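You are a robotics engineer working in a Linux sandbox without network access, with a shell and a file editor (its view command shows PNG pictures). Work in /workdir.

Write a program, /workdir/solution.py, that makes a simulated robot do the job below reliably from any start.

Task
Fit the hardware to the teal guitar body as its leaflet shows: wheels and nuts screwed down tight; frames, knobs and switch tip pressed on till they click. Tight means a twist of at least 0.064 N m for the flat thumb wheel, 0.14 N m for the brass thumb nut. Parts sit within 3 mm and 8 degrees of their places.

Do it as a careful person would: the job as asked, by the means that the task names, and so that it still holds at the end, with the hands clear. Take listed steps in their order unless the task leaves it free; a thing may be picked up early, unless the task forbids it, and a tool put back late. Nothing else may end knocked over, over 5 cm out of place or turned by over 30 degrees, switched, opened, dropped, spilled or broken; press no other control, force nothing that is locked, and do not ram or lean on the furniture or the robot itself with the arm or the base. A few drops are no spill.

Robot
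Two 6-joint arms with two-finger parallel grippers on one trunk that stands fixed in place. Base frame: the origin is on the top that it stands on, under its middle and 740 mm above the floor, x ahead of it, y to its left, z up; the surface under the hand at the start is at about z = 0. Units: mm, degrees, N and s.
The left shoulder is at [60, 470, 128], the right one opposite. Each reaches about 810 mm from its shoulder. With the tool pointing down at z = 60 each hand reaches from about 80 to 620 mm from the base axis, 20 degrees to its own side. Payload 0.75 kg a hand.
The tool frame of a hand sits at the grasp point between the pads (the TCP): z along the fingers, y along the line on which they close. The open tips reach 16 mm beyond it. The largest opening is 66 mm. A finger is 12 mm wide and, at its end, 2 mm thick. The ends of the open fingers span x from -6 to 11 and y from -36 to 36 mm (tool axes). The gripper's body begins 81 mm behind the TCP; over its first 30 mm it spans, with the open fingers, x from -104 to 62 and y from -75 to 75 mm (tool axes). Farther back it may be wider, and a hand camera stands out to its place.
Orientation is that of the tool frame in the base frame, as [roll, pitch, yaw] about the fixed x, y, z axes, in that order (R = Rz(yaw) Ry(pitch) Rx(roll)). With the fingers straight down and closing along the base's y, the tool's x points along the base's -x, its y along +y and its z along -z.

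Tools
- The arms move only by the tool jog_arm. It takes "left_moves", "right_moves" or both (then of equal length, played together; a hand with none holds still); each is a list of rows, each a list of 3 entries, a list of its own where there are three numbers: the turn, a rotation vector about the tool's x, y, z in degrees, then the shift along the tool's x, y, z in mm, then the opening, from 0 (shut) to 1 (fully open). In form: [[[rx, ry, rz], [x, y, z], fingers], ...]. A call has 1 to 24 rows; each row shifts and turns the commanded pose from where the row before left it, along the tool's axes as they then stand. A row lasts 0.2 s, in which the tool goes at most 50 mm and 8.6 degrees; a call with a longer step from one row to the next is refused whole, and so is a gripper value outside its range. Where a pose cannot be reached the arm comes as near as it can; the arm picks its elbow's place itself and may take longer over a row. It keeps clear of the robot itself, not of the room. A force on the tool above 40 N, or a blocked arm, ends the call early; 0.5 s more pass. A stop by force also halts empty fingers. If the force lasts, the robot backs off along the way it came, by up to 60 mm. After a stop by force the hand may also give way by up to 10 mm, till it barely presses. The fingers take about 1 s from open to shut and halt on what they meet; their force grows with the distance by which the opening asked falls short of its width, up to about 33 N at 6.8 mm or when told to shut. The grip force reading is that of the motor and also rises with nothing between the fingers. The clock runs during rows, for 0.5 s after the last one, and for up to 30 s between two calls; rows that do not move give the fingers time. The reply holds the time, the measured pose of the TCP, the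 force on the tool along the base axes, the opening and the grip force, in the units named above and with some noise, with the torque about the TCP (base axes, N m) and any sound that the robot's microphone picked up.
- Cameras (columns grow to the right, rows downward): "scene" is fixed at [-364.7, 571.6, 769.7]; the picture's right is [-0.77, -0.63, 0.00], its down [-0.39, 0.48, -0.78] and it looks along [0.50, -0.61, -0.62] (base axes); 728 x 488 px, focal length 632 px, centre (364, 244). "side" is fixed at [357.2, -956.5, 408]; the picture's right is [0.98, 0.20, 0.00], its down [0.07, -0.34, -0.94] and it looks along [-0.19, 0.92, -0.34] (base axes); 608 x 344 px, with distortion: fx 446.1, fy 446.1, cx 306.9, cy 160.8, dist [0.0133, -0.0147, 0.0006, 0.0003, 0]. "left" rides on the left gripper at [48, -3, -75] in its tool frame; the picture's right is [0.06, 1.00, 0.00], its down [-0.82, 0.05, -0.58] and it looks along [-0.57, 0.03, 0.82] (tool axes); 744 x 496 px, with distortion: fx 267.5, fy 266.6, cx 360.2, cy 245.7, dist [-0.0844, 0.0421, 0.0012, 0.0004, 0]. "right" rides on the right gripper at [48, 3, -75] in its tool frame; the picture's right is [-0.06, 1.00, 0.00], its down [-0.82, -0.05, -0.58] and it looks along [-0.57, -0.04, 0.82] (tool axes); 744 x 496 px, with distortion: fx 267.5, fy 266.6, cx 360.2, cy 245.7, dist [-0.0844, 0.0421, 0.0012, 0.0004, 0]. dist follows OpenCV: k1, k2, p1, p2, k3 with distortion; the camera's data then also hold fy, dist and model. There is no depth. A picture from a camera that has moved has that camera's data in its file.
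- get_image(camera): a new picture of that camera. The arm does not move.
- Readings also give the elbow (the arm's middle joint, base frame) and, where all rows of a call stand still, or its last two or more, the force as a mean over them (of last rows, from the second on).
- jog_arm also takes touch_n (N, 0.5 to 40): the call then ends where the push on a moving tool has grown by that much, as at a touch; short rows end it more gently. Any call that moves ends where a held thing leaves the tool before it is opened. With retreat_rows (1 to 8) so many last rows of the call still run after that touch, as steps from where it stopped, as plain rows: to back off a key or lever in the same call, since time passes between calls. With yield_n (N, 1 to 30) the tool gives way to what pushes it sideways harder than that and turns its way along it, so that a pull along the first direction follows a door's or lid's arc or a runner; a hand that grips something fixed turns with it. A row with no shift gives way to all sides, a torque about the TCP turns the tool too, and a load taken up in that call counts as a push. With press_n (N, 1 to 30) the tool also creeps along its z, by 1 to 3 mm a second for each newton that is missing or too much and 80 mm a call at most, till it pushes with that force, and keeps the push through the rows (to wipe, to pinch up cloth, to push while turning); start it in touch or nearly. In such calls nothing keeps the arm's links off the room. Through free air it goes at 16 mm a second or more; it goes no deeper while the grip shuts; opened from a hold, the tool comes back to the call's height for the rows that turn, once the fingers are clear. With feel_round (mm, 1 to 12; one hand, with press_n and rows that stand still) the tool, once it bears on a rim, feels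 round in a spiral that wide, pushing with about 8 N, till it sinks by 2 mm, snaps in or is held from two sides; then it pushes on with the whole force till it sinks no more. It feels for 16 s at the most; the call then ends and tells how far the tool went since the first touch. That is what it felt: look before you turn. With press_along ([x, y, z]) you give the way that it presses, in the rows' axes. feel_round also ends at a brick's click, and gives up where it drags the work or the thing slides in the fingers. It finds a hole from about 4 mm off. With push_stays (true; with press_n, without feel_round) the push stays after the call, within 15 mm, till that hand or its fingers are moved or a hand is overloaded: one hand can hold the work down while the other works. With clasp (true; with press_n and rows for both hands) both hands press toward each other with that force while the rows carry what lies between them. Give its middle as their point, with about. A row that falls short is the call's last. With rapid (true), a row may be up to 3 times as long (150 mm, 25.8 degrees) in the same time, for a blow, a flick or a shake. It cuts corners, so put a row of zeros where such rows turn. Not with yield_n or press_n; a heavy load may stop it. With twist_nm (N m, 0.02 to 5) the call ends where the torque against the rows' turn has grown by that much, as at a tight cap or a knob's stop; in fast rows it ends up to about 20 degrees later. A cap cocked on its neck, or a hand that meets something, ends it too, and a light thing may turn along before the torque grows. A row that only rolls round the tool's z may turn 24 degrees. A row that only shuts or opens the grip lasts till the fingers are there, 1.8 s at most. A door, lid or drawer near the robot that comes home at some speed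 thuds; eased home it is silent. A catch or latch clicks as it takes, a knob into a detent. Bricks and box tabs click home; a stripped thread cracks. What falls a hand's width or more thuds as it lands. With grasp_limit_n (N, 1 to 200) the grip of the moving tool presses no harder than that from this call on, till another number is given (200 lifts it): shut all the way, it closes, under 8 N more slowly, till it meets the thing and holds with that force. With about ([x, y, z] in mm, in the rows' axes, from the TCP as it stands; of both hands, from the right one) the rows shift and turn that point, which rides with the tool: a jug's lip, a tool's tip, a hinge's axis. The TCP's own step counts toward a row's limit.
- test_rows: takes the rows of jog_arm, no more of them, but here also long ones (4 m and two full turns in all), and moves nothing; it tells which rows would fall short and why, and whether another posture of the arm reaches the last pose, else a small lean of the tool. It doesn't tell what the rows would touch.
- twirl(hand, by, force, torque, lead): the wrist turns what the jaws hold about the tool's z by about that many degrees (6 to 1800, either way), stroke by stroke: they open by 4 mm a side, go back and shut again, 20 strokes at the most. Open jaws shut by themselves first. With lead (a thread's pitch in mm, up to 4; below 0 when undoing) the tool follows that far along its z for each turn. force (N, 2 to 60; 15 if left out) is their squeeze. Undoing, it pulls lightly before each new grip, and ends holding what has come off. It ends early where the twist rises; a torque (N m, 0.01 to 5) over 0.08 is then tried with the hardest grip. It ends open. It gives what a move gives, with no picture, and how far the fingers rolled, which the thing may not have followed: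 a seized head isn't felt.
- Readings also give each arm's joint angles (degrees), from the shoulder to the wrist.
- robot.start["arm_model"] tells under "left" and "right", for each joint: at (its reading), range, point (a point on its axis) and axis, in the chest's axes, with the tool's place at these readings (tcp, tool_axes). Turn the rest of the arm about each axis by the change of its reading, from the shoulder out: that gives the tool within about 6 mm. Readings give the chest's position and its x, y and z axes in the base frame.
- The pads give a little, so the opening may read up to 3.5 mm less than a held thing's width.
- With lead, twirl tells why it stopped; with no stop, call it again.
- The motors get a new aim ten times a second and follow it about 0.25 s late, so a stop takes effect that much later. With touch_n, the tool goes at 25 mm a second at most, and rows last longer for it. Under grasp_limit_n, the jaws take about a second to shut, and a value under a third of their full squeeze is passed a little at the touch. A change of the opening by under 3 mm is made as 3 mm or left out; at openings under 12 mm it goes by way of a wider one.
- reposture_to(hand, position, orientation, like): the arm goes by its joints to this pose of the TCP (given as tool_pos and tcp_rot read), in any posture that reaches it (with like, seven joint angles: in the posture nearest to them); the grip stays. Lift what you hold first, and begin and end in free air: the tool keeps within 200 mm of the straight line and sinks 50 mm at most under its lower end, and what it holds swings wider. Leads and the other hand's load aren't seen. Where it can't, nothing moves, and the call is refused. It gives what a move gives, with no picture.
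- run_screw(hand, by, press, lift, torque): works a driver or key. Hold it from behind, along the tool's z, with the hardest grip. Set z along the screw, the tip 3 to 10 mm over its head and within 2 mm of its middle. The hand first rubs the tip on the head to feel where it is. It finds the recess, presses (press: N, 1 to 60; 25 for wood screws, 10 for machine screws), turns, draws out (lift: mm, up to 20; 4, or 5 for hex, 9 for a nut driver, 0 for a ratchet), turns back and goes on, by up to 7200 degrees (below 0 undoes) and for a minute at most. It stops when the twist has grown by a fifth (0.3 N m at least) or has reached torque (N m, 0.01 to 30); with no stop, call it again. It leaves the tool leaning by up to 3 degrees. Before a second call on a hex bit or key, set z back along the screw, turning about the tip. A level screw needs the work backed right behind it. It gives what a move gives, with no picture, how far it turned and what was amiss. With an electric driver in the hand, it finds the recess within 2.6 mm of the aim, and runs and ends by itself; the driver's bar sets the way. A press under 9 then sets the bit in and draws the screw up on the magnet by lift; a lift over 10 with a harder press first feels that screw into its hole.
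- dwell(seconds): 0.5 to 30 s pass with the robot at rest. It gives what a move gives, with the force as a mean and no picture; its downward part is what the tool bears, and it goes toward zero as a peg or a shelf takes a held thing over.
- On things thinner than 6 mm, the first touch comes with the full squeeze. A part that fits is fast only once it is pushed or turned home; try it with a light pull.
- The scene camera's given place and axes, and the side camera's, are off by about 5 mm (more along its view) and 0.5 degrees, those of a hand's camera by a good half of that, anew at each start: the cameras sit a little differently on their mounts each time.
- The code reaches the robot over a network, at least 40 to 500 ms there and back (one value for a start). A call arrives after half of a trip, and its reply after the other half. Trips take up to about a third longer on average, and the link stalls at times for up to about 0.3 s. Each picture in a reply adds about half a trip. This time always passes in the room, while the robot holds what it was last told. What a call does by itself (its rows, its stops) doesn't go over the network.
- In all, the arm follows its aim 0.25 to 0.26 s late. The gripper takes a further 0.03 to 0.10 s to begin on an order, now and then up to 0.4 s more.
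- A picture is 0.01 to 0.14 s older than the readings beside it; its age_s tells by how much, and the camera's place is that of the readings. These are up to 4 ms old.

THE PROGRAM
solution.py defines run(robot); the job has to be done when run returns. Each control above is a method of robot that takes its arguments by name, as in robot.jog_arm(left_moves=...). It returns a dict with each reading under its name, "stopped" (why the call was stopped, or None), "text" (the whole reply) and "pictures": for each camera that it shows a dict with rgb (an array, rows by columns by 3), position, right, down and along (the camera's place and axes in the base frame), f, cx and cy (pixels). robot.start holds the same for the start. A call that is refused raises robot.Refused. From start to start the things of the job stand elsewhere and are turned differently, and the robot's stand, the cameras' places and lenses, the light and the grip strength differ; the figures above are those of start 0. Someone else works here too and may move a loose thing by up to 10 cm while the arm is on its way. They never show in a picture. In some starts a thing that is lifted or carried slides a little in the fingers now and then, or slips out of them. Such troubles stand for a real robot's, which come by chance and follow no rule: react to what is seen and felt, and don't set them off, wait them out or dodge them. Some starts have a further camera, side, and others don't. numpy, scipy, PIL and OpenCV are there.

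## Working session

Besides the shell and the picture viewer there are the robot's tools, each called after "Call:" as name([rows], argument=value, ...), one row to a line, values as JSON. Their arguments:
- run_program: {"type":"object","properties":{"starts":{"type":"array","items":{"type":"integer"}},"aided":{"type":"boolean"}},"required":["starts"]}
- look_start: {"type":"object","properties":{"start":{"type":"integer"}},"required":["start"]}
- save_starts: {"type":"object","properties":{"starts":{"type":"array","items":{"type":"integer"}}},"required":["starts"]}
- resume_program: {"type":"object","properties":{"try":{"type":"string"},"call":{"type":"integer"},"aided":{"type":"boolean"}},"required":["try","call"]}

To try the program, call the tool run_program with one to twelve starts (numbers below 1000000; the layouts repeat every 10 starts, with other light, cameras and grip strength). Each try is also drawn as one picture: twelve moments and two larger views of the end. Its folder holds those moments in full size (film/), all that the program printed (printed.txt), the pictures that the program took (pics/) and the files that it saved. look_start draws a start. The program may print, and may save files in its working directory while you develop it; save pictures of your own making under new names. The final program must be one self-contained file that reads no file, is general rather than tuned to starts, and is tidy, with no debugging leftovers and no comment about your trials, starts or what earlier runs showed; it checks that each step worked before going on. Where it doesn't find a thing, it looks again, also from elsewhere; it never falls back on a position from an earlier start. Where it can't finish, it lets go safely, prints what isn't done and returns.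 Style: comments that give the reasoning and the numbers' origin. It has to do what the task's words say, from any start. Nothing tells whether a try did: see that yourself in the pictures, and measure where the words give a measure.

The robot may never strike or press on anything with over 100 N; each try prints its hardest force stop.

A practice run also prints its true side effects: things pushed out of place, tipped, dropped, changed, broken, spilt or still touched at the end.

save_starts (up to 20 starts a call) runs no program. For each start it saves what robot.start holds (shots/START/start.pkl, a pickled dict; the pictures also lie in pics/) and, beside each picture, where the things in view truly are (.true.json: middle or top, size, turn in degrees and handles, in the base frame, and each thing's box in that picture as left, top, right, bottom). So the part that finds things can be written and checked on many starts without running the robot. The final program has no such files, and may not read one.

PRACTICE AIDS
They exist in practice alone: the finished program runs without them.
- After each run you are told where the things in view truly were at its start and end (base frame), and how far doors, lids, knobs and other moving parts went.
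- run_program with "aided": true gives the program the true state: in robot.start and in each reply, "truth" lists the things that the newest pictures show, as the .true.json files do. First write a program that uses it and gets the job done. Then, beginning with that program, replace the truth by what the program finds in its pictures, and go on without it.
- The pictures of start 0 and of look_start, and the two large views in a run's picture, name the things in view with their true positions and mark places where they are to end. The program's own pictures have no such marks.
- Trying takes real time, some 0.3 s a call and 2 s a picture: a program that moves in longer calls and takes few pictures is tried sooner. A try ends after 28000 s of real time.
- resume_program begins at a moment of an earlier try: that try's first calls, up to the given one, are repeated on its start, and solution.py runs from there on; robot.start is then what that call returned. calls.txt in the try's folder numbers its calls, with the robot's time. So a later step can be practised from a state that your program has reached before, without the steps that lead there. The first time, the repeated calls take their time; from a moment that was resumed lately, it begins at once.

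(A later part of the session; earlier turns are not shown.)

```bash
cd /workdir && cat src/4_vision.py
```

```text
# ---------------------------------------------------------------- pictures

# Straight edges of one finger (start and end; tool axes, y counted from the fingertip's face).
FINGER_EDGES = np.array([
    [(7.9, 0.0, 16.28), (-0.88, -0.05, 16.22)], [(-1.35, 0.08, 15.36), (-25.45, 6.71, -51.95)],
    [(8.64, 1.61, 17.22), (18.67, 25.1, -34.39)], [(9.71, 7.21, -42.16), (6.06, 3.48, -18.22)],
    [(10.55, 6.88, -42.96), (17.04, 7.93, -49.88)], [(9.11, 8.28, -54.92), (-5.6, 7.38, -55.4)],
    [(25.19, 14.99, -43.3), (25.47, 20.58, -43.11)]])
# Two rings of points that together cover a finger as its camera sees it.
FINGER_COVER = [
    [(8, 0, 16.3), (8.5, 1.9, 16.3), (18.7, 25.1, -34.4), (25.2, 23, -43.2), (26, 30, -44),
     (30, 30, -54), (22, 34, -66), (-20, 30, -76), (-34, 9, -76), (-25.5, 6.7, -52), (-1.1, 0, 16.2)],
    [(25.2, 8, -43.2), (25.4, 26, -43.2), (22, 26, -60), (22, 8, -60)]]
EDGE_MIN = 0.015   # wood grain and shadow rims stay below this contrast per pixel


def lookup(image, uv):
    """An image's values at any array of (column, row) positions."""
    flat = np.asarray(uv, np.float32).reshape(-1, 2)
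    rows = -(-len(flat) // 1024)    # remap wants a 2-D array of moderate size
    grid = np.zeros((max(rows, 1) * 1024, 2), np.float32)
    grid[:len(flat)] = flat
    values = cv2.remap(image, grid.reshape(-1, 1024, 2), None, cv2.INTER_LINEAR,
                       borderMode=cv2.BORDER_REPLICATE)
    return values.reshape(-1, *image.shape[2:])[:len(flat)].reshape(uv.shape[:-1] + image.shape[2:])


class Picture:
    """A camera picture with the pose from which it was taken."""

    def __init__(self, data, camera=None):
        self.lens = data
        u, _, v = np.linalg.svd(np.array([data["right"], data["down"], data["along"]]).T)
        self.told = pose(u @ v, data["position"])
        self.camera = self.told if camera is None else camera
        self.free = np.zeros(data["rgb"].shape[:2], np.uint8)   # 255 where no finger is in the way
        self.free[4:-4, 4:-4] = 255

    def blurred(self, sigma):
        return cv2.GaussianBlur(self.lens["rgb"].astype(np.float32), (0, 0), sigma)

    @cached_property
    def fine(self):
        return self.blurred(0.7)

    @cached_property
    def soft(self):
        return self.blurred(3.0)

    @cached_property
    def grain(self):
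        """The slope that the sensor's noise alone makes, which in the dark would pass for edges."""
        fine = self.blurred(0.7)
        return 2.5 * np.median(np.abs(fine - cv2.GaussianBlur(fine, (0, 0), 1.2)).mean(2))

    def window(self, points, margin=40):
        """The piece of the picture round some points, which is quicker to work on than the whole."""
        uv, lens = self.pixels(points), self.lens
        left, top = (uv.min(0) - margin).clip(0).astype(int)
        right, bottom = (uv.max(0) + margin).astype(int)
        area = np.s_[top:bottom, left:right]
        piece = Picture(dict(lens, rgb=lens["rgb"][area], cx=lens["cx"] - left, cy=lens["cy"] - top),
                        self.camera)
        piece.grain, piece.free = self.grain, self.free[area]
        return piece

    def project(self, points):
        """Pixels of points given in the camera's axes."""
        lens = self.lens
        x, y = (points[..., i] / np.maximum(points[..., 2], 1e-3) for i in (0, 1))
        k1, k2, p1, p2, k3 = lens.get("dist", np.zeros(5))
        r = np.minimum(x * x + y * y, 9.0)
        s = 1 + r * (k1 + r * (k2 + r * k3))
        u = x * s + 2 * p1 * x * y + p2 * (r + 2 * x * x)
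        v = y * s + p1 * (r + 2 * y * y) + 2 * p2 * x * y
        return np.stack([lens["f"] * u + lens["cx"], lens.get("fy", lens["f"]) * v + lens["cy"]],
                        -1).clip(-5000, 5000)

    def pixels(self, points):
        return self.project(apply(inv(self.camera), points))

    def shows(self, uv):
        return lookup(self.free, uv) > 252

    def mask_fingers(self, mount, width):
        for ring in FINGER_COVER:
            ring = np.array(ring) + (0, width / 2, 0)
            ring = np.vstack([np.linspace(a, b, 6) for a, b in zip(ring, np.roll(ring, -1, 0))])
            for side in (-1, 1):
                points = apply(inv(mount), ring * (1, side, 1))
                points[:, 2] = np.maximum(points[:, 2], norm(points[:, :2], axis=1) / 2.5)
                polygon = [self.project(points).round().astype(np.int32)]
                cv2.fillPoly(self.free, polygon, 0)
                cv2.polylines(self.free, polygon, True, 0, 6)

    def across(self, points, directions):
        """Pixels of edge points (camera axes), and the picture's directions across the edges."""
        uv = self.project(points)
        t = self.project(points + 0.2 * directions) - uv
        t /= norm(t, axis=1)[:, None] + 1e-9
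        return uv, np.c_[t[:, 1], -t[:, 0]]

    def find_edges(self, uv, normals, reach):
        """Distance along each normal to the likeliest edge within reach, and its contrast.

        Contrast is what the fine picture's slope has over the soft one's: that keeps the
        sharp rims of things and drops the rims of shadows.  It is taken relative to the
        brightness, as black parts often lie in the hand's own shadow.
        """
        steps = np.arange(-reach - 1.5, reach + 1.51, 0.5)
        line = uv[:, None] + steps[None, :, None] * normals[:, None]
        aside = np.c_[-normals[:, 1], normals[:, 0]][:, None]
        fine = sum(lookup(self.fine, line + k * aside) for k in (-1, 0, 1)) / 3
        soft = lookup(self.soft, line)
        slope, soft_slope = (norm(a[:, 4:] - a[:, :-4], axis=2) / 2 for a in (fine, soft))
        contrast = (slope - soft_slope - self.grain) / (np.minimum(soft[:, 2:-2].mean(2), 70) + 12)
        before, here, after = slope[:, :-2], slope[:, 1:-1], slope[:, 2:]
        contrast = np.maximum(contrast[:, 1:-1], 0) * ((here >= before) & (here >= after))
        steps = steps[3:-3]
        merit = contrast / (contrast + 0.08) * np.exp(-0.5 * (steps / (0.8 * reach)) ** 2)
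        best = np.arange(len(uv)), merit.argmax(1)
        peak = 0.25 * (before - after)[best] / np.minimum((before - 2 * here + after)[best], -1e-6)
        return steps[best[1]] + peak.clip(-0.5, 0.5), contrast[best]

    @cached_property
    def edge_field(self):
        """Edge contrast with doubled direction angle, so that crossing edges cancel."""
        terms = []
        for image in (self.fine, self.soft):
            gx, gy = (cv2.Sobel(image, -1, *d, scale=1 / 8) for d in ((1, 0), (0, 1)))
            terms.append([cv2.transform(a, np.ones((1, 3))) for a in (gx * gx, gy * gy, gx * gy)])
        (xx, yy, xy), (soft_xx, soft_yy, _) = terms
        contrast = np.maximum(np.sqrt(xx + yy) - np.sqrt(soft_xx + soft_yy) - self.grain, 0)
        contrast /= np.minimum(self.soft.mean(2), 70) + 12
        weight = contrast / (contrast + 0.06) / (xx + yy + 1e-6) * (self.free > 0)
        return np.dstack([(xx - yy) * weight, 2 * xy * weight])

    def edge_rays(self):
        """For each pixel on an edge: the rays to its two ends (base axes), and its strength."""
        field, lens = self.edge_field, self.lens
        strength, angle = norm(field, axis=2), np.arctan2(field[..., 1], field[..., 0]) / 2
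        slopes = [(3000 * strength * f(angle)).astype(np.int16) for f in (np.cos, np.sin)]
        at = np.nonzero(cv2.Canny(*slopes, 950, 1300, L2gradient=True))
        half = 0.5 * np.c_[-np.sin(angle[at]), np.cos(angle[at])]
        uv = np.stack([np.c_[at[1], at[0]] + side * half for side in (-1, 1)], 1)
        matrix = np.array([[lens["f"], 0, lens["cx"]], [0, lens["fy"], lens["cy"]], [0, 0, 1]])
        rays = cv2.undistortPoints(uv.reshape(-1, 1, 2), matrix, np.array(lens["dist"], float))
        rays = np.dstack([rays.reshape(-1, 2, 2), np.ones((len(uv), 2))])
        return rays @ self.camera[:3, :3].T, strength[at]


Fit = namedtuple("Fit", "pose support count information")


def visible_edges(picture, shape, T, others=()):
    """The shape's edge points (its own axes) that the picture can show, with their directions.

    others are (shape, pose) of things that may stand in the way.
    """
    eye = picture.camera[:3, 3]
    points, directions = shape.contour(apply(inv(T), eye))
    seen = apply(inv(picture.camera) @ T, points)
    keep = (seen[:, 2] > 15) & picture.shows(picture.project(seen))
    points, directions = points[keep], directions[keep]
    for other, place in others:
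        keep = ~other.hides(apply(inv(place) @ T, points), apply(inv(place), eye), 1.2)
        points, directions = points[keep], directions[keep]
    return points, directions


def fit(pictures, shape, start, spread, others=(), reaches=(4, 3, 2, 1.5), pivot=None, prior=None):
    """Move a shape from the pose start till its edges lie on the edges in the pictures.

    spread is the doubt (3 shifts, 3 turns) in the pose prior, in the axes of pivot.  Support
    is the share of the shape's visible edge points that found an edge within a pixel.
    """
    prior = start if prior is None else prior
    pivot = prior if pivot is None else pivot
    T, weights = start, 1 / np.asarray(spread, float) ** 2
    for reach in reaches:
        jacobians, misses, trusts = [np.zeros((0, 6))], [np.zeros(0)], [np.zeros(0)]
        for picture in pictures:
            points, directions = visible_edges(picture, shape, T, others)
            to_camera = inv(picture.camera) @ T
            seen = apply(to_camera, points)
            uv, normals = picture.across(seen, directions @ to_camera[:3, :3].T)
            miss, contrast = picture.find_edges(uv, normals, reach)
            axes = (inv(picture.camera) @ pivot)[:3, :3].T
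            rate = np.stack([((picture.project(seen + 0.01 * a) - uv) * normals).sum(1)
                             for a in axes], 1) / 0.01
            jacobians.append(np.c_[rate, np.cross(apply(inv(pivot) @ T, points), rate)])
            misses.append(miss)
            trusts.append((contrast > EDGE_MIN) * contrast / (contrast + 0.04))
        J, miss, trust = np.vstack(jacobians), np.concatenate(misses), np.concatenate(trusts)
        moved, step = to_vector(inv(pivot) @ T @ inv(prior) @ pivot), np.zeros(6)
        for _ in range(4):
            # Neighbouring points err alike, so each counts as good to 1 px only.
            w = trust / (1 + ((miss - J @ step) / (0.35 * reach)) ** 2)
            information = J.T @ (w[:, None] * J)
            step = np.linalg.solve(information + np.diag(weights), J.T @ (w * miss) - weights * moved)
        T = pivot @ from_vector(step) @ inv(pivot) @ T
    hits = (trust > 0) & (np.abs(miss - J @ step) < 1.0)
    return Fit(T, hits.sum() / max(len(hits), 1), len(hits), information)


def grid(*ranges):
    """All combinations of steps, from (half width, step) for each axis."""
    axes = [np.arange(-int(half / step), int(half / step) + 1) * step for half, step in ranges]
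    return np.stack(np.meshgrid(*axes, indexing="ij"), -1).reshape(-1, len(axes))


def search(pictures, shape, poses, offsets, blur=1.0, keep=3):
    """The best distinct placements among the poses shifted by the offsets (base axes)."""
    fields = [cv2.GaussianBlur(picture.edge_field, (0, 0), blur) for picture in pictures]
    found = []
    for T in poses:
        score = np.zeros(len(offsets))
        for picture, field in zip(pictures, fields):
            points, directions = shape.contour(apply(inv(T), picture.camera[:3, 3]))
            every = max(1, len(points) // 70)
            to_camera = inv(picture.camera) @ T
            seen = apply(to_camera, points[::every])
            _, n = picture.across(seen, directions[::every] @ to_camera[:3, :3].T)
            uv = picture.project(seen[None] + (offsets @ picture.camera[:3, :3])[:, None])
            wanted = np.c_[n[:, 0] ** 2 - n[:, 1] ** 2, 2 * n[:, 0] * n[:, 1]]
            score += (lookup(field, uv) * wanted).sum(2).mean(1)
        for _ in range(keep):
            best = score.argmax()
            found.append((score[best], shift(*offsets[best]) @ T))
            score[norm(offsets - offsets[best], axis=1) < 3] = -1
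    chosen = []
    for _, T in sorted(found, key=lambda f: -f[0]):
        steps = [to_vector(inv(other) @ T) for other in chosen]
        if all(norm(s[:3]) > 2.5 or norm(s[3:]) > 8 * DEG for s in steps):
            chosen.append(T)
        if len(chosen) == keep:
            break
    return chosen


class Fingers:
    """Both fingers' edges, as a shape in the tool's axes."""

    def __init__(self, width):
        lines = [(np.linspace(0.15, 0.85, n)[:, None] * (b - a) + a + (0, width / 2, 0),
                  np.tile((b - a) / norm(b - a), (n, 1)))
                 for (a, b), n in zip(FINGER_EDGES, (8, 24, 18, 6, 5, 6, 5))]
        self.lines = [np.vstack([a, a * (1, -1, 1)]) for a in map(np.vstack, zip(*lines))]

    def contour(self, eye):
        return self.lines


def find_mount(data, told, width):
    """The camera's true pose on its hand, from where the open fingers show in a picture."""
    picture, fingers = Picture(data, told), Fingers(width)
    spread = [2.5] * 3 + [0.25 * DEG] * 3
    fits = [fit([picture], fingers, T, spread, reaches=(6, 4, 3, 2, 1.5), prior=np.eye(4),
                pivot=shift(*told[:3, 3]))
            for T in search([picture], fingers, [np.eye(4)], grid(*[(7, 0.7)] * 3), blur=2.0)]
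    best = max(fits, key=lambda f: f.support)
    return inv(best.pose) @ told, best.support


def search_body(picture):
    """Rough poses of the body: its outline has teal on the inside and none outside."""
    red, green, blue = cv2.split(picture.soft)
    teal = ((np.minimum(green, blue + 0.15 * green) - red) / (green + 15) / 0.25).clip(0, 1)
    teal = cv2.GaussianBlur((teal - 0.4) * (picture.free > 0), (0, 0), 2)
    floor = np.c_[grid((480, 4), (480, 4)), np.full(241 * 241, BODY_HEIGHT)] + (330, 0, 0)
    seen = apply(inv(picture.camera), floor)
    plan = (lookup(teal, picture.project(seen)) * (seen[:, 2] > 30)).reshape(241, 241)
    found = []
    for yaw in np.arange(-40, 41, 2.5) * DEG:
        ring = apply(turn(2, yaw), body_outline(6.0)[0])[:, 1::-1] / 4 + 70
        inside = cv2.fillPoly(np.zeros((141, 141), np.float32), [ring.round().astype(np.int32)], 1)
        pattern = 2 * inside - cv2.dilate(inside, np.ones((13, 13)))
        score = cv2.filter2D(plan.astype(np.float32), -1, pattern, borderType=cv2.BORDER_CONSTANT)
        found.append((score.max(), standing(*floor[score.argmax()], yaw)))
    return max(found, key=lambda f: f[0])[1]
```

```bash
cd /workdir && cat src/5_arm.py
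```

```text
# ---------------------------------------------------------------- arms

# Link lengths and joint ranges are those of robot.start["arm_model"].  The first joint's range
# is narrower: test_rows reports the robot's own body in the way beyond 76 degrees.
UPPER_ARM, ELBOW_OFFSET, FOREARM, HAND = 300.0, 59.55, 300.0, 199.7
JOINT_AXES = (2, 1, 1, 0, 1, 0)
JOINT_RANGES = np.array([(-76, -104, 14, -175, 5, -175), (76, 70, 178, 175, 126, 175)]) * DEG
LINKS = [np.eye(4), np.eye(4), shift(ELBOW_OFFSET, 0, UPPER_ARM) @ turn(1, -np.pi / 2),
         shift(FOREARM), np.eye(4), np.eye(4)]
FLANGE = shift(HAND) @ turn(1, np.pi / 2)
# Friction lets each joint trail its aim by about this much (measured by turning back).
FRICTION = np.array([0.25, 0.5, 0.45, 0.15, 0.2, 0.2]) * DEG
# Motor torque for each radian that a joint trails its aim, in N mm (from the force readings).
STIFFNESS = np.array([43, 265, 227, 10.4, 37, 10.4]) * 1000
FULL_OPENING = 66.0
PAD = np.array([3.0, 0.0, 12.2])   # the middle of the fingertips' gripping faces, in tool axes
SAG = 2.0                          # a hand that is shaken loose settles this far below its aim


class Trouble(Exception):
    """A step did not work; the message says what was seen or felt."""

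    weight = 1   # how many attempts it uses up


class Stuck(Trouble):
    """All that the program knows has been tried, so that going on is of little use."""

    weight = 5


class NoWay(Trouble):
    """The hand cannot get to where it is wanted; nothing has moved."""


def between(A, B, count):
    """Poses on the straight way from A to B, without A."""
    spin = to_vector(inv(A) @ B)[3:]
    return [pose((A @ from_vector(np.r_[0, 0, 0, s * spin]))[:3, :3],
                 A[:3, 3] + s * (B[:3, 3] - A[:3, 3])) for s in np.arange(1, count + 1) / count]


class Arm:
    """One arm with its camera.

    The motors' readings are off from the true angles by offsets, which the Survey finds.
    Poses that go in and out of this class are true ones.  q holds the angles as read, and
    aim the angles of the commanded pose, which no reading tells and which is kept track of.
    """

    def __init__(self, robot, side):
        self.robot, self.side = robot, side
        start = robot.start
        self.shoulder = np.add(start["arm_model"][side]["point"][1], start["chest position"])
        self.offsets = np.zeros(6)
        self.opening, self.sounds = FULL_OPENING, []
        self.take_readings(robot.dwell(seconds=0.5))
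        self.aim = self.q
        self.mount = self.told_mount = inv(self.tool) @ Picture(self.snap()).told

    def frames(self, q):
        """The frames of the six joints, then the tool's."""
        frames = [shift(*self.shoulder)]
        for link, axis, angle in zip(LINKS, JOINT_AXES, q):
            frames.append(frames[-1] @ link @ turn(axis, angle))
        return frames[1:] + [frames[-1] @ FLANGE]

    def forward(self, q):
        return self.frames(q)[-1]

    def inverse(self, T):
        """Joint angles with the elbow up, for a pose or an array of poses.

        Beyond its reach the arm is stretched toward the pose, with the elbow out of its range.
        """
        x, y, z, tool = (T[..., :3, i] for i in range(4))
        wrist = tool - HAND * z - self.shoulder
        upper, bend = np.hypot(UPPER_ARM, ELBOW_OFFSET), np.arctan2(ELBOW_OFFSET, UPPER_ARM)
        d = np.clip(norm(wrist, axis=-1), 10, upper + FOREARM - 1e-6)
        at_shoulder = np.arccos((upper ** 2 + d ** 2 - FOREARM ** 2) / (2 * upper * d))
        at_elbow = np.arccos((upper ** 2 + FOREARM ** 2 - d ** 2) / (2 * upper * FOREARM))
        q1 = np.arctan2(wrist[..., 1], wrist[..., 0])
        q2 = np.arctan2(norm(wrist[..., :2], axis=-1), wrist[..., 2]) - at_shoulder - bend
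        q3 = np.pi - at_elbow + bend
        dip = q2 + q3 - np.pi / 2
        ahead = np.stack([np.cos(q1) * np.cos(dip), np.sin(q1) * np.cos(dip), -np.sin(dip)], -1)
        aside = np.stack([-np.sin(q1), np.cos(q1), 0 * q1], -1)
        under = np.cross(aside, ahead)
        return np.stack([q1, q2, q3, np.arctan2((aside * z).sum(-1), (under * z).sum(-1)),
                         np.arccos((ahead * z).sum(-1).clip(-1, 1)),
                         np.arctan2((ahead * y).sum(-1), -(ahead * x).sum(-1))], -1)

    def angles(self, T):
        """The readings at which the tool is truly at T."""
        return self.inverse(T) - self.offsets

    def reaches(self, T, margin=1 * DEG):
        q = self.angles(T)
        return np.all((q > JOINT_RANGES[0] + margin) & (q < JOINT_RANGES[1] - margin), axis=-1)

    @property
    def tool(self):
        return self.forward(self.q + self.offsets)

    def take_readings(self, reply):
        read = {key[len(self.side) + 1:]: value for key, value in reply.items()
                if key.startswith(self.side + "_")}
        rotation = Rotation.from_euler("xyz", read["tcp_rot"], degrees=True).as_matrix()
        self.q = self.inverse(pose(rotation, read["tool_pos"]))
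        self.width = read["width"]
        self.force = np.array(read.get("mean force", read["force"]))
        self.twist = -np.dot(read["moment"], rotation[:, 2])
        self.stopped = reply["stopped"]
        self.sounds += [str(reply["heard"])] if reply.get("heard") else []

    def rows(self, aims):
        """Rows that take the commanded pose from the first of these angles through the others."""
        poses = [self.forward(aim) for aim in aims]
        steps = [to_vector(inv(A) @ B) for A, B in zip(poses, poses[1:])]
        return [[list(s[3:] / DEG), list(s[:3]), self.opening / FULL_OPENING] for s in steps]

    def send(self, rows, aim, **options):
        """One call, which ends at aim unless it is stopped; a stop that was not asked for raises."""
        try:
            reply = self.robot.jog_arm(**{self.side + "_moves": rows}, **options)
        except self.robot.Refused as refusal:
            raise Trouble(f"a move was refused ({refusal})") from None
        self.take_readings(reply)
        self.aim = self.q if self.stopped else aim
        if self.stopped and (set(options) <= {"about"} or "left the tool" in self.stopped):
            raise Trouble(self.stopped.split(";")[0])
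        if "out of reach" in reply["text"]:
            self.reset()
            raise Trouble("the arm cannot get there")

    def reset(self):
        """Command the pose that the arm has, when it is no longer known what is commanded."""
        T = self.forward(self.q)
        orientation = Rotation.from_matrix(T[:3, :3]).as_euler("xyz", degrees=True)
        before = self.tool   #D
        try:
            self.take_readings(self.robot.reposture_to(
                hand=self.side, position=list(T[:3, 3]), orientation=list(orientation),
                like=list(np.insert(self.q / DEG, 2, 0))))
        except self.robot.Refused:
            self.send(self.rows([self.aim] * 9), self.aim, yield_n=1)
        note('reset', self.miss(before), self.force)   #D
        self.aim = self.q

    def split(self, a, b, pace):
        """Even steps from the angles a to b, of at most pace mm and 7.5 degrees at the tool."""
        rows = np.array([row[:2] for row in self.rows(np.linspace(a, b, 2 + int(np.abs(b - a).max() * 6)))])
        count = len(rows) * (norm(rows, axis=2) / (7.5, pace)).max()
        return list(np.linspace(a, b, int(count) + 2)[1:])

    def play(self, aims, rest=1, pace=42.0):
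        steps = [self.aim]
        for aim in aims:
            steps += self.split(steps[-1], aim, pace)
        steps += steps[-1:] * rest
        for first in range(0, len(steps) - 1, 24):
            piece = steps[first:first + 25]
            self.send(self.rows(piece), piece[-1])

    def follow(self, poses, touching=False, pace=42.0):
        """Go through the poses, with all joints turning evenly from one to the next.

        A joint that turns back stands still till its aim has crossed the friction, so the
        aim is put ahead of it; only by a part for small turns, or the arm hunts to and fro.
        """
        aims, q, lead = [], self.q, self.aim - self.q
        for goal in map(self.angles, poses):
            lead = np.clip(lead + 2 * (goal - q), -FRICTION, FRICTION)
            aims.append(goal + lead)
            q = goal
        self.play(aims, pace=pace)
        if not touching:
            # In free air no joint trails by more than its friction, which corrects the record.
            resting = np.clip(self.aim - self.q, -FRICTION, FRICTION)
            self.aim = self.q + np.where(np.abs(lead) < FRICTION, resting, lead)

    def line(self, T, pace=20.0, start=None):
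        start = self.tool if start is None else start
        return between(start, T, int(norm(T[:3, 3] - start[:3, 3]) / pace) + 1)

    def move(self, T, pace=20.0, touching=False):
        self.follow(self.line(T, pace), touching)

    def miss(self, T):
        """Where the fingertips are, from where they would be at T (base axes)."""
        return apply(self.tool, PAD) - apply(T, PAD)

    def ease(self, T, heights=(14, 7, 0), tolerance=1.3, run_up=16):
        """Come down to T in steps.

        A joint at rest breaks loose with a jump of 0.2 to 0.4 degrees, so nudging to and fro
        is no use.  Steps in one direction keep the joints sliding, each makes up for the
        last one's miss, and a poor landing is tried again from above.
        """
        for height in heights:
            self.move(shift(z=height) @ T)
            if self.miss(T)[2] > height + 3 and self.force[2] > 8:
                raise Trouble("the hand met something on its way down")
        for slack in (0, 0.3, 0.6):
            if norm(self.miss(T)) < tolerance + slack:
                break
            self.follow([shift(z=run_up * h) @ T for h in (0.5, 1, 1, 0.67, 0.33, 0)])

    def levers(self, T):
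        """How the fingertips move for a turn of each joint (one row for each)."""
        frames = np.array(self.frames(self.inverse(T)))
        return np.cross(frames[range(6), :3, JOINT_AXES], apply(T, PAD) - frames[:6, :3, 3])

    def push(self, T, force):
        """Bear straight down with this force on what holds the fingertips at about T.

        The joints are unequally soft, so a pose commanded straight below would also push
        sideways, hard enough to slide the guitar.  Here each joint gets just its own share.
        """
        lead = -force * self.levers(T)[:, 2] / STIFFNESS
        self.play([self.angles(shift(z=SAG) @ T) + lead + np.clip(lead, -FRICTION, FRICTION)], rest=3, pace=6)

    def relax(self):
        """Aim at where the arm is, so that it neither pushes nor springs when the fingers open."""
        self.play([self.angles(shift(z=SAG) @ self.tool)], pace=10)

    def soft_step(self, T):
        """A step up or down from T that makes about 9 N if it is blocked."""
        levers = self.levers(T)
        return np.clip(9 / norm(inv(levers.T @ (levers / STIFFNESS[:, None]))[:, 2]), 2.5, 7)

    def tug(self):
        """Pull up lightly; whether the hand comes free."""
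        start, step = self.tool, self.soft_step(self.tool)
        self.relax()
        for steps in (1, 1.6):
            self.move(shift(z=1 + steps * step) @ start, touching=True)
            note('pull %.1f' % step, self.miss(start), self.force)   #D
            if self.miss(start)[2] > 1.5:
                return True
            if self.force[2] < -6:
                break
        self.relax()
        return False

    def lower(self, T, depth):
        """Sink along the vertical through T, to depth below it or till the hand bears on something.

        Returns how far below T it got.
        """
        step = self.soft_step(T)
        sunk = -self.miss(T)[2]
        while sunk < depth:
            before = sunk
            # Friction can swallow a step or a push, so they grow till the reading shows that the
            # hand bears.  Only then is it a push, which in free air would swing the hand aside.
            for steps in (1, 1.7, 2.4):
                self.move(shift(z=-before - steps * step) @ T, touching=True)
                if -self.miss(T)[2] > before + step / 2 or self.force[2] > 5:
                    break
            for force in (7, 10, 13):
                if -self.miss(T)[2] > before + step / 2 or (force > 7 and self.force[2] > 6.5):
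                    break
                self.push(self.tool, force)
            sunk = -self.miss(T)[2]
            note('    lower %.1f' % step, self.miss(T), self.force)   #D
            if sunk < before + 1.2 or norm(self.miss(T)[:2]) > 4:   # it rests, or it slides off something
                break
            if sunk > 2:
                T = shift(*self.miss(T)[:2]) @ T
        return sunk

    def feel(self):
        """Rub a held part round on the rim that it rests on, so that it finds the hole."""
        self.send(self.rows([self.aim] * 11), self.aim, press_n=5, feel_round=3,
                  press_along=list(-self.tool[2, :3]))
        if not self.stopped:    # a search that runs out leaves the command a centimetre off
            self.reset()

    def roll(self, angle, x, **options):
        """Turn about the line along the fingers that lies at this tool x; False if stopped."""
        count = int(abs(angle) * max(1 / (24 * DEG), abs(x) / 1.8)) + 1   # a quick roll may shift 2 mm a row
        rows = [[[0, 0, step / DEG], [0, 0, 0], self.opening / FULL_OPENING]
                for step in [angle / count] * count + [0]]
        aim = self.inverse(self.forward(self.aim) @ shift(x) @ turn(2, angle) @ shift(-x))
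        self.send(rows, aim, about=[x, 0, 0], **options)
        return not self.stopped

    def set_fingers(self, opening):
        self.opening = float(np.clip(opening, 0, FULL_OPENING))
        self.play([], rest=2 + int(abs(self.opening - self.width) / 12))

    def allows(self, T):
        """Whether the arm can come down to T, and a little farther, without meeting the robot itself."""
        over = shift(z=30) @ T
        way = [self.aim, *np.linspace(self.angles(shift(z=20) @ self.tool), self.angles(over), 12),
               self.angles(shift(z=-5) @ T)]
        return "robot's" not in self.robot.test_rows(**{self.side + "_moves": self.rows(way)})["text"]

    def snap(self):
        return self.robot.get_image(camera=self.side)["pictures"][self.side]

    def look(self):
        picture = Picture(self.snap())
        picture.arm, picture.q = self, self.inverse(picture.told @ inv(self.told_mount))
        self.locate(picture)
        picture.mask_fingers(self.mount, self.width)
        return picture

    def locate(self, picture):
        picture.tool = self.forward(picture.q + self.offsets)
        picture.camera = picture.tool @ self.mount


class Survey:
    """The body's pose and both arms' joint offsets, from all pictures of the body so far."""

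    # Doubts before any picture: the body lies level on its mat; the readings are some degrees off.
    BODY_DOUBT = [100, 100, 1.0, 0.05 * DEG, 0.05 * DEG, 1]
    OFFSET_DOUBT = [1.5 * DEG] * 6
    # What constant offsets leave unexplained in a picture's pose.
    SCATTER = np.diag(np.square([0.3] * 3 + [0.1 * DEG] * 3))

    def __init__(self, arms, body):
        self.arms, self.body, self.sights = arms, body, []

    def add(self, arm, picture, found):
        """Take in a fit of the body, made with the body as its pivot."""
        weight = inv(inv(found.information + 1e-6 * np.eye(6)) + self.SCATTER)
        self.sights.append((arm, picture.q, arm.mount @ inv(picture.camera) @ found.pose, weight))
        for _ in range(2):
            self.improve()

    def improve(self):
        level = standing(*self.body[:2, 3], BODY_HEIGHT, heading(self.body))
        normal = np.diag(1 / np.r_[self.BODY_DOUBT, self.OFFSET_DOUBT * len(self.arms)] ** 2)
        gradient = normal @ np.concatenate([to_vector(inv(level) @ self.body)]
                                           + [arm.offsets for arm in self.arms])
        to_body = inv(self.body)
        for arm, q, seen, weight in self.sights:
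            frames = to_body @ np.array(arm.frames(q + arm.offsets))
            axes, first = frames[range(6), :3, JOINT_AXES], 6 + 6 * self.arms.index(arm)
            J = np.zeros((6, len(normal)))
            J[:, :6] = -np.eye(6)
            J[:, first:first + 6] = np.c_[np.cross(frames[:6, :3, 3], axes), axes].T
            normal += J.T @ weight @ J
            gradient += J.T @ weight @ to_vector(frames[6] @ seen)
        step = -np.linalg.solve(normal, gradient).reshape(-1, 6)
        self.body = self.body @ from_vector(step[0])
        for arm, change in zip(self.arms, step[1:]):
            arm.offsets = arm.offsets + change
```

```bash
cd /workdir && cat src/6_plan.py
```

```text
# ---------------------------------------------------------------- room for the hand

def block(*ranges, step=20):
    axes = [np.linspace(a, b, int((b - a) / step) + 2) for a, b in ranges]
    return np.stack(np.meshgrid(*axes), -1).reshape(-1, 3)


# Behind the fingers (tool axes): their rail, the camera, the housing opposite it, the wrist.
HAND_POINTS = np.vstack([block((-45, 62), (-75, 75), (-111, -81)), block((36, 62), (-15, 15), (-81, -68)),
                         block((-104, -45), (-25, 25), (-111, -84)),
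                         block((-125, -45), (-25, 25), (-160, -111), step=28),
                         block((-35, 35), (-35, 35), (-235, -111), step=40)])


def finger_points(opening):
    """The fingers are wedges that widen all round from a tip of 9 by 2 mm."""
    return np.array([(x, side * (opening / 2 + y), 16.2 - s)
                     for s in (0, 4, 9, 15, 22, 30, 40, 52, 66, 82)
                     for x in np.linspace(-1 - 0.36 * s, 8 + 0.2 * s, 3)
                     for y in (0.1 * s, min(1.9 + 0.457 * s, 34)) for side in (-1, 1)])


def corner_points(shape):
    return np.vstack([rim[0] for solid in shape.solids for rim in (solid.top, solid.foot)])


def underside(kind, T):
    return apply(T, corner_points(kind.shape))[:, 2].min()


def middle(kind, T):
    return apply(T, (0, 0, kind.height / 2))


def columns(shape, T):
    """Height and plan outline of each of a shape's solids."""
    solids = [apply(T, np.vstack([solid.top[0], solid.foot[0]])) for solid in shape.solids]
    return [(p[:, 2].max(), cv2.convexHull(p[:, :2].astype(np.float32))[:, 0]) for p in solids]


class Terrain:
    """A height map of all that the hand has to stay above.

    Nothing on the bench overhangs, so from a pose that is clear the way straight up is too.
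    """

    CELL, CORNER, SIZE = 2.0, np.array([-300, -900]), (600, 900)

    def __init__(self, columns):
        heights = np.zeros(self.SIZE, np.float32)
        for height, outline in sorted(columns, key=lambda column: column[0]):
            cv2.fillPoly(heights, [self.cells(np.asarray(outline))[:, ::-1].copy()], float(height))
        # Things are grown by 2 mm for the fingers, which the camera guides, and by 10 mm for the rest.
        self.heights, self.near, self.wide = heights, self.grown(heights, 2), self.grown(heights, 10)

    def grown(self, heights, radius):
        n = 2 * int(radius / self.CELL) + 1
        return cv2.dilate(heights, cv2.getStructuringElement(cv2.MORPH_ELLIPSE, (n, n)))

    def cells(self, points):
        cells = np.round((points[..., :2] - self.CORNER) / self.CELL).astype(np.int32)
        return cells.clip(0, np.array(self.SIZE, np.int32) - 1)

    def at(self, heights, points):
        cells = self.cells(np.asarray(points))
        return heights[cells[..., 0], cells[..., 1]]

    def offers(self, floor):
        """A map of where there is something to lie on at this height, give or take 10 mm sideways."""
        return self.grown((np.abs(self.heights - floor) < 2.5).astype(np.uint8), 10) > 0

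    def room(self, heights, poses, points):
        """For each of an array of poses, the least height of its points over a map."""
        rooms = []
        for some in np.array_split(poses, len(poses) // 500 + 1):
            placed = points @ some[:, :3, :3].transpose(0, 2, 1) + some[:, None, :3, 3]
            rooms.append((placed[..., 2] - self.at(heights, placed)).min(1))
        return np.concatenate(rooms)


def raised(poses, heights):
    poses = poses.copy()
    poses[..., 2, 3] += heights
    return poses


def strain(arm, tools, rise=0):
    """How ill each of an array of poses suits the arm; infinite if it, or rise above it, is out of reach.

    Small steps are coarse with the elbow stretched or the wrist straight, and with the elbow
    folded the hand is close to the arm's own foot.
    """
    q = arm.angles(raised(tools, rise)) / DEG
    cost = ((55 - q[:, 2]).clip(0) / 22) ** 2 + ((35 - q[:, 4]).clip(0) / 15) ** 2
    cost += ((q[:, 2] - 135).clip(0) / 15) ** 2
    cost += (q[:, 5] / 400) ** 2 + ((np.abs(q[:, 0]) - 68).clip(0) / 6) ** 2
    reached = arm.reaches(tools, 3 * DEG) & arm.reaches(raised(tools, rise), 3 * DEG)
    return np.where(reached, cost, np.inf)


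def effort(arm, terrain, kind, tools, opening, rise):
    """The cost of working at each of an array of tool poses, and how far to stay above it.

    A slanting hand sees less well from where its camera is, and a crowded one may touch things.
    The fingertips keep 2.5 mm over what a part lies on, as they sink a little on shutting and
    would bear in its stead; a thin part leaves less room for that.
    """
    clearance = min(2.5, (kind.height - 2.5) / 2.6)
    cost, lift = np.full(len(tools), np.inf), np.zeros(len(tools))
    some = (tools[:, 2, 2] < -np.cos(58 * DEG)) & (np.abs(tools[:, 2, 1]) < np.sin(37 * DEG))
    cost[some] = strain(arm, tools[some], rise)
    some = np.isfinite(cost)
    T, fingers = tools[some], finger_points(opening)
    lift[some] = (clearance - terrain.room(terrain.near, T, fingers)).clip(0)
    crowding = (-1.5 - terrain.room(terrain.wide, T, fingers)).clip(0, 8)
    headroom = terrain.room(terrain.wide, T, HAND_POINTS) + lift[some]
    slant, roll = np.arccos((-T[:, 2, 2]).clip(-1, 1)) / DEG, np.arcsin(T[:, 2, 1]) / DEG
    cost[some] += ((slant / 25) ** 2 + (roll / 10) ** 2 + (-T[:, 2, 0]).clip(0)
                   + lift[some] / 10 + (lift[some] - MOST_LIFT).clip(0) ** 2 + crowding / 8
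                   + ((20 - headroom).clip(0) / 12) ** 2 + np.where(headroom < 6, np.inf, 0))
    return cost, lift


@lru_cache(None)
def grips(kind):
    """Tool poses in a part's axes: jaws across its width, at all slants about the closing line."""
    sides = (1, -1) if kind.spins == 1 else (1,)
    return np.array([shift(z=kind.grip) @ turn(2, side * np.pi / 2) @ turn(1, pitch * DEG)
                     @ DOWN @ shift(*-PAD)
                     for side in sides for pitch in range(-180, 180, 5)])


# By how much the jaws are wider than a part: to take it, to let it go, and at the least.
OPEN_GAP, RELEASE_GAP, SHUT_GAP = 14, 9, 3
PICK_RISE = 40      # from this far above its grip the camera finds a part
HOVERS = (32, 18, 9)   # from these heights over its place the camera guides a held part
MOST_LIFT = 3.5     # any higher than its grip, the pads would hardly cover a part
# A part that lies at start is taken at the tool pose pick, with the jaws open to opening and a
# width of span between them.  purpose is "fit", "regrip" or "shove"; it is put down at goal.
Transfer = namedtuple("Transfer", "cost arm start pick opening span goal purpose")


class Holds:
    """The ways to hold a part that lies at T: a row for each grip, a column for each of its spins."""

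    def __init__(self, arm, terrain, kind, T, gap=OPEN_GAP, rise=PICK_RISE):
        self.kind, self.parts = kind, spun(kind, T)
        cost, lift = effort(arm, terrain, kind, self.tools.reshape(-1, 4, 4), kind.width + gap, rise)
        cost[lift > MOST_LIFT] = np.inf
        self.cost, self.lift = (a.reshape(-1, kind.spins).astype(np.float32) for a in (cost, lift))

    @property
    def tools(self):
        return self.parts[None] @ grips(self.kind)[:, None]


def transfer(kind, picks, places, purpose):
    """The best arm and grip, from each arm's holds where the part is and where it is to be."""
    totals = {arm: picks[arm].cost.min(1) + places[arm].cost.min(1) for arm in picks}
    arm = min(totals, key=lambda arm: totals[arm].min())
    here, there, grip = picks[arm], places[arm], totals[arm].argmin()
    i, j = here.cost[grip].argmin(), there.cost[grip].argmin()
    pick = shift(z=max(here.lift[grip, i], there.lift[grip, j])) @ here.parts[i] @ grips(kind)[grip]
    return Transfer(totals[arm][grip], arm, here.parts[i], pick,
                    min(kind.width + OPEN_GAP, FULL_OPENING), kind.width, there.parts[j], purpose)


def spun(kind, T):
    """The pose T turned in every way that leaves the part the same."""
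    return np.array([T @ turn(2, 2 * np.pi * i / kind.spins) for i in range(kind.spins)])


def lying(kind):
    return shift(z=kind.width / 2) @ turn(0, np.pi / 2) @ shift(z=-kind.height / 2)


def free_spots(terrain, kind):
    """Poses on the bare bench in which a part may be put down for a new grip."""
    yaws = np.arange(0, 2 * np.pi / kind.spins, 30 * DEG)
    rests = [turn(2, yaw) for yaw in yaws]
    if kind.spins == ROUND and kind.height > kind.width / 2:
        rests += [turn(2, yaw) @ lying(kind) for yaw in np.arange(12) * 30 * DEG]
    spots = np.array([shift(x + 330, y) @ rest for x, y in grid((180, 60), (420, 60)) for rest in rests])
    return spots[terrain.room(terrain.wide, spots, corner_points(kind.shape) * 1.3) > -3]


def plan(arms, bench, part, step):
    """The next transfer of a part toward a step's place: straight there, or to a spot for a new grip."""
    kind, terrain, goal = part.kind, bench.terrain(without=part), bench.seat(step)

    def each(T, *options):
        return {arm: Holds(arm, terrain, kind, T, *options) for arm in arms}

    picks, places = each(part.pose), each(goal, SHUT_GAP, step.entry - step.seat + HOVERS[0])
    for arm in arms:
        if step.finish == "screw":   # the hand has to turn about the thread's axis
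            places[arm].cost[places[arm].tools[..., 2, 2] > -0.999] = np.inf
        if kind is SWITCH_RING and RING_RACK in bench.racks and part.pose[2, 3] > BOARD + 4:
            # The ribs under the ring reach its rim, and jaws that caught them would lift the whole
            # rack.  They leave the most room for jaws that close across the rack.
            picks[arm].cost[:] += 30 * (picks[arm].tools[..., :3, 1] @ bench.racks[RING_RACK][:3, 0]) ** 2
    stages = None
    for _ in range(30):
        best = transfer(kind, picks, places, "fit")
        if best.cost > DETOUR + 1 and any(np.isfinite(here.cost).any() for here in picks.values()):
            if stages is None:
                stages = [(spot, each(spot)) for spot in free_spots(terrain, kind)]
            for spot, stops in stages:
                first, second = transfer(kind, picks, stops, "regrip"), transfer(kind, stops, places, "fit")
                # A spot from which it does not go on is still better than none: the next may do.
                total = first.cost + min(second.cost, 40 + norm(spot[:2, 3] - goal[:2, 3]) / 20) + DETOUR
                best = min(best, first._replace(cost=total), key=lambda option: option.cost)
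        if not np.isfinite(best.cost) or best.arm.allows(best.pick):
            return best
        # The robot itself is in the way, so all holds within 12 degrees of this one are dropped.
        here = picks[best.arm]
        here.cost[(here.tools[..., :3, :3] * best.pick[:3, :3]).sum((2, 3)) > 1 + 2 * np.cos(12 * DEG)] = np.inf
    return best._replace(cost=np.inf)


def pinches(kind, T):
    """Rough grips on a part, askew or off its middle: their cost, tool poses, opening and span."""
    z = max(apply(T, (0, 0, kind.grip))[2], middle(kind, T)[2])
    pieces = [kind.shape] + [Shape([bar]) for bar in kind.shape.solids if kind is CREAM_FRAME]
    slants = np.array([turn(2, flip) @ turn(1, pitch * DEG) @ DOWN @ shift(*-PAD)
                       for flip in (0, np.pi) for pitch in range(-55, 56, 5)])
    for piece in pieces:
        centre, size, angle = cv2.minAreaRect(apply(T, corner_points(piece))[:, :2].astype(np.float32))
        for yaw, (length, span) in ((angle, size), (angle + 90, size[::-1])):
            # The pads hold up to some 40 degrees askew; a finger is 14 mm wide where it meets a part.
            for askew in np.array([0, -18, 18, -27, 27, -35, 35]) * DEG:
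                opening = span / np.cos(askew) + 14 * abs(np.tan(askew)) + RELEASE_GAP
                for along in (0, -0.25, 0.25):
                    if opening <= FULL_OPENING:
                        at = standing(*centre, z, yaw * DEG) @ shift(along * length) @ turn(2, askew)
                        yield 8 * askew ** 2 + 4 * abs(along), at @ slants, opening, span


def plan_shove(arms, bench, part):
    """For a part that no proper grip fits: pinch it and draw it across the bench to a better spot."""
    kind, terrain, start = part.kind, bench.terrain(without=part), part.pose
    options = []
    for price, tools, opening, span in pinches(kind, start):
        for arm in arms:
            cost, lift = effort(arm, terrain, kind, tools, opening, PICK_RISE)
            options += [Transfer(price + cost[i], arm, start, raised(tools[i], lift[i]), opening, span, None, "shove")
                        for i in np.nonzero(np.isfinite(cost) & (lift < MOST_LIFT))[0]]
    rims, spots = corner_points(kind.shape), []
    for step in grid((140, 20), (140, 20), (0, 1)):
        way = np.array([shift(*s * step) @ start for s in np.linspace(0.15, 1, 18)])
        if (30 < norm(step) < 150 and terrain.room(terrain.near, way, rims).min() > -3
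                and terrain.room(terrain.wide, way[-1:], rims)[0] > -3):
            ease = min(Holds(arm, terrain, kind, way[-1]).cost.min() for arm in arms)
            spots.append((min(ease, 60 - step[0] / 10) + norm(step) / 50, step))
    for option in sorted(options, key=lambda option: option.cost)[:300:5]:
        for _, step in sorted(spots, key=lambda spot: spot[0]):
            way = np.array([shift(*s * step) @ option.pick for s in np.linspace(0, 1, 12)])
            cost, lift = effort(option.arm, terrain, kind, way, option.opening, PICK_RISE)
            if np.isfinite(cost).all() and lift.max() < MOST_LIFT:
                if option.arm.allows(option.pick):
                    return option._replace(goal=shift(*step) @ start)
                break
    return None


DETOUR = 3.0                    # the cost of putting a part down and taking it up again
TRAVEL_HEIGHT = 90              # 20 mm over the tallest of the guitar's hardware
SIGHT = np.array([-0.33, 0, 0.944])   # tool axes; toward the part of the picture that the fingers leave free


def viewpoint(arm, terrain, point, distance, yaw, pitch=0.0):
    """A tool pose from which the camera sees the point, as near as may be to a yaw and pitch."""
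    turns = grid((180 * DEG, 15 * DEG), (40 * DEG, 10 * DEG))
    tools = np.array([turn(2, yaw + a) @ turn(1, pitch + b) @ DOWN for a, b in turns])
    tools[:, :3, 3] = point - tools[:, :3, :3] @ (arm.mount[:3, 3] + distance * SIGHT)
    cost = strain(arm, tools) / 4 + ((turns / (40 * DEG, 20 * DEG)) ** 2).sum(1)
    room = terrain.room(terrain.wide, tools, np.vstack([HAND_POINTS, finger_points(arm.opening)]))
    cost[room < 25] = np.inf
    for i in np.argsort(cost)[:12]:
        if np.isfinite(cost[i]) and arm.allows(tools[i]):
            return tools[i]
    raise NoWay("the camera cannot get to see it")


def parking(arm):
    """Out of the other hand's way and clear of the work, near to where the hands start."""
    return standing(300, 380 * np.sign(arm.shoulder[1]), 220) @ DOWN


def travel(arm, terrain, T, load=np.zeros((0, 3))):
    """Go up, swing over and come down at T.  load has the points of a held part, in tool axes."""
    points = np.vstack([finger_points(arm.opening), load])
    margin = np.array([0, 2, 6, 2, 4, 0]) * DEG

    def overhead(P):
        lack = max(TRAVEL_HEIGHT - apply(P, np.vstack([points, HAND_POINTS]))[:, 2].min(), 0)
        options = raised(np.array([P] * 11), np.linspace(lack, 0, 11))
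        return options[np.argmax(np.r_[arm.reaches(options[:-1], margin), True])]

    up, over = overhead(arm.tool), overhead(T)
    first, last, park = arm.inverse(np.array([up, over, parking(arm)]))
    midway = arm.forward((first + last) / 2)
    # Near the leaflet there may be no room for the hand to roll; at its parking place there is.
    aside = [arm.forward(np.r_[park[:5], q[5]]) for q in (first, last)]
    for stops in ([], [shift(z=40) @ midway], [shift(z=90) @ midway], [parking(arm)], aside):
        q = arm.inverse(np.array([up] + stops + [over]))
        way = np.array([arm.forward(p) for a, b in zip(q, q[1:]) for p in np.linspace(a, b, 30)])
        room = np.minimum(terrain.room(terrain.wide, way, points), terrain.room(terrain.wide, way, HAND_POINTS))
        if room.min() > min(12, room[0] - 1, room[-1] - 1) and all(arm.reaches(P) for P in stops):
            arm.follow(arm.line(up, 30) + stops + [over] + arm.line(T, 30, over))
            return
    raise NoWay("the hand has no clear way")
```

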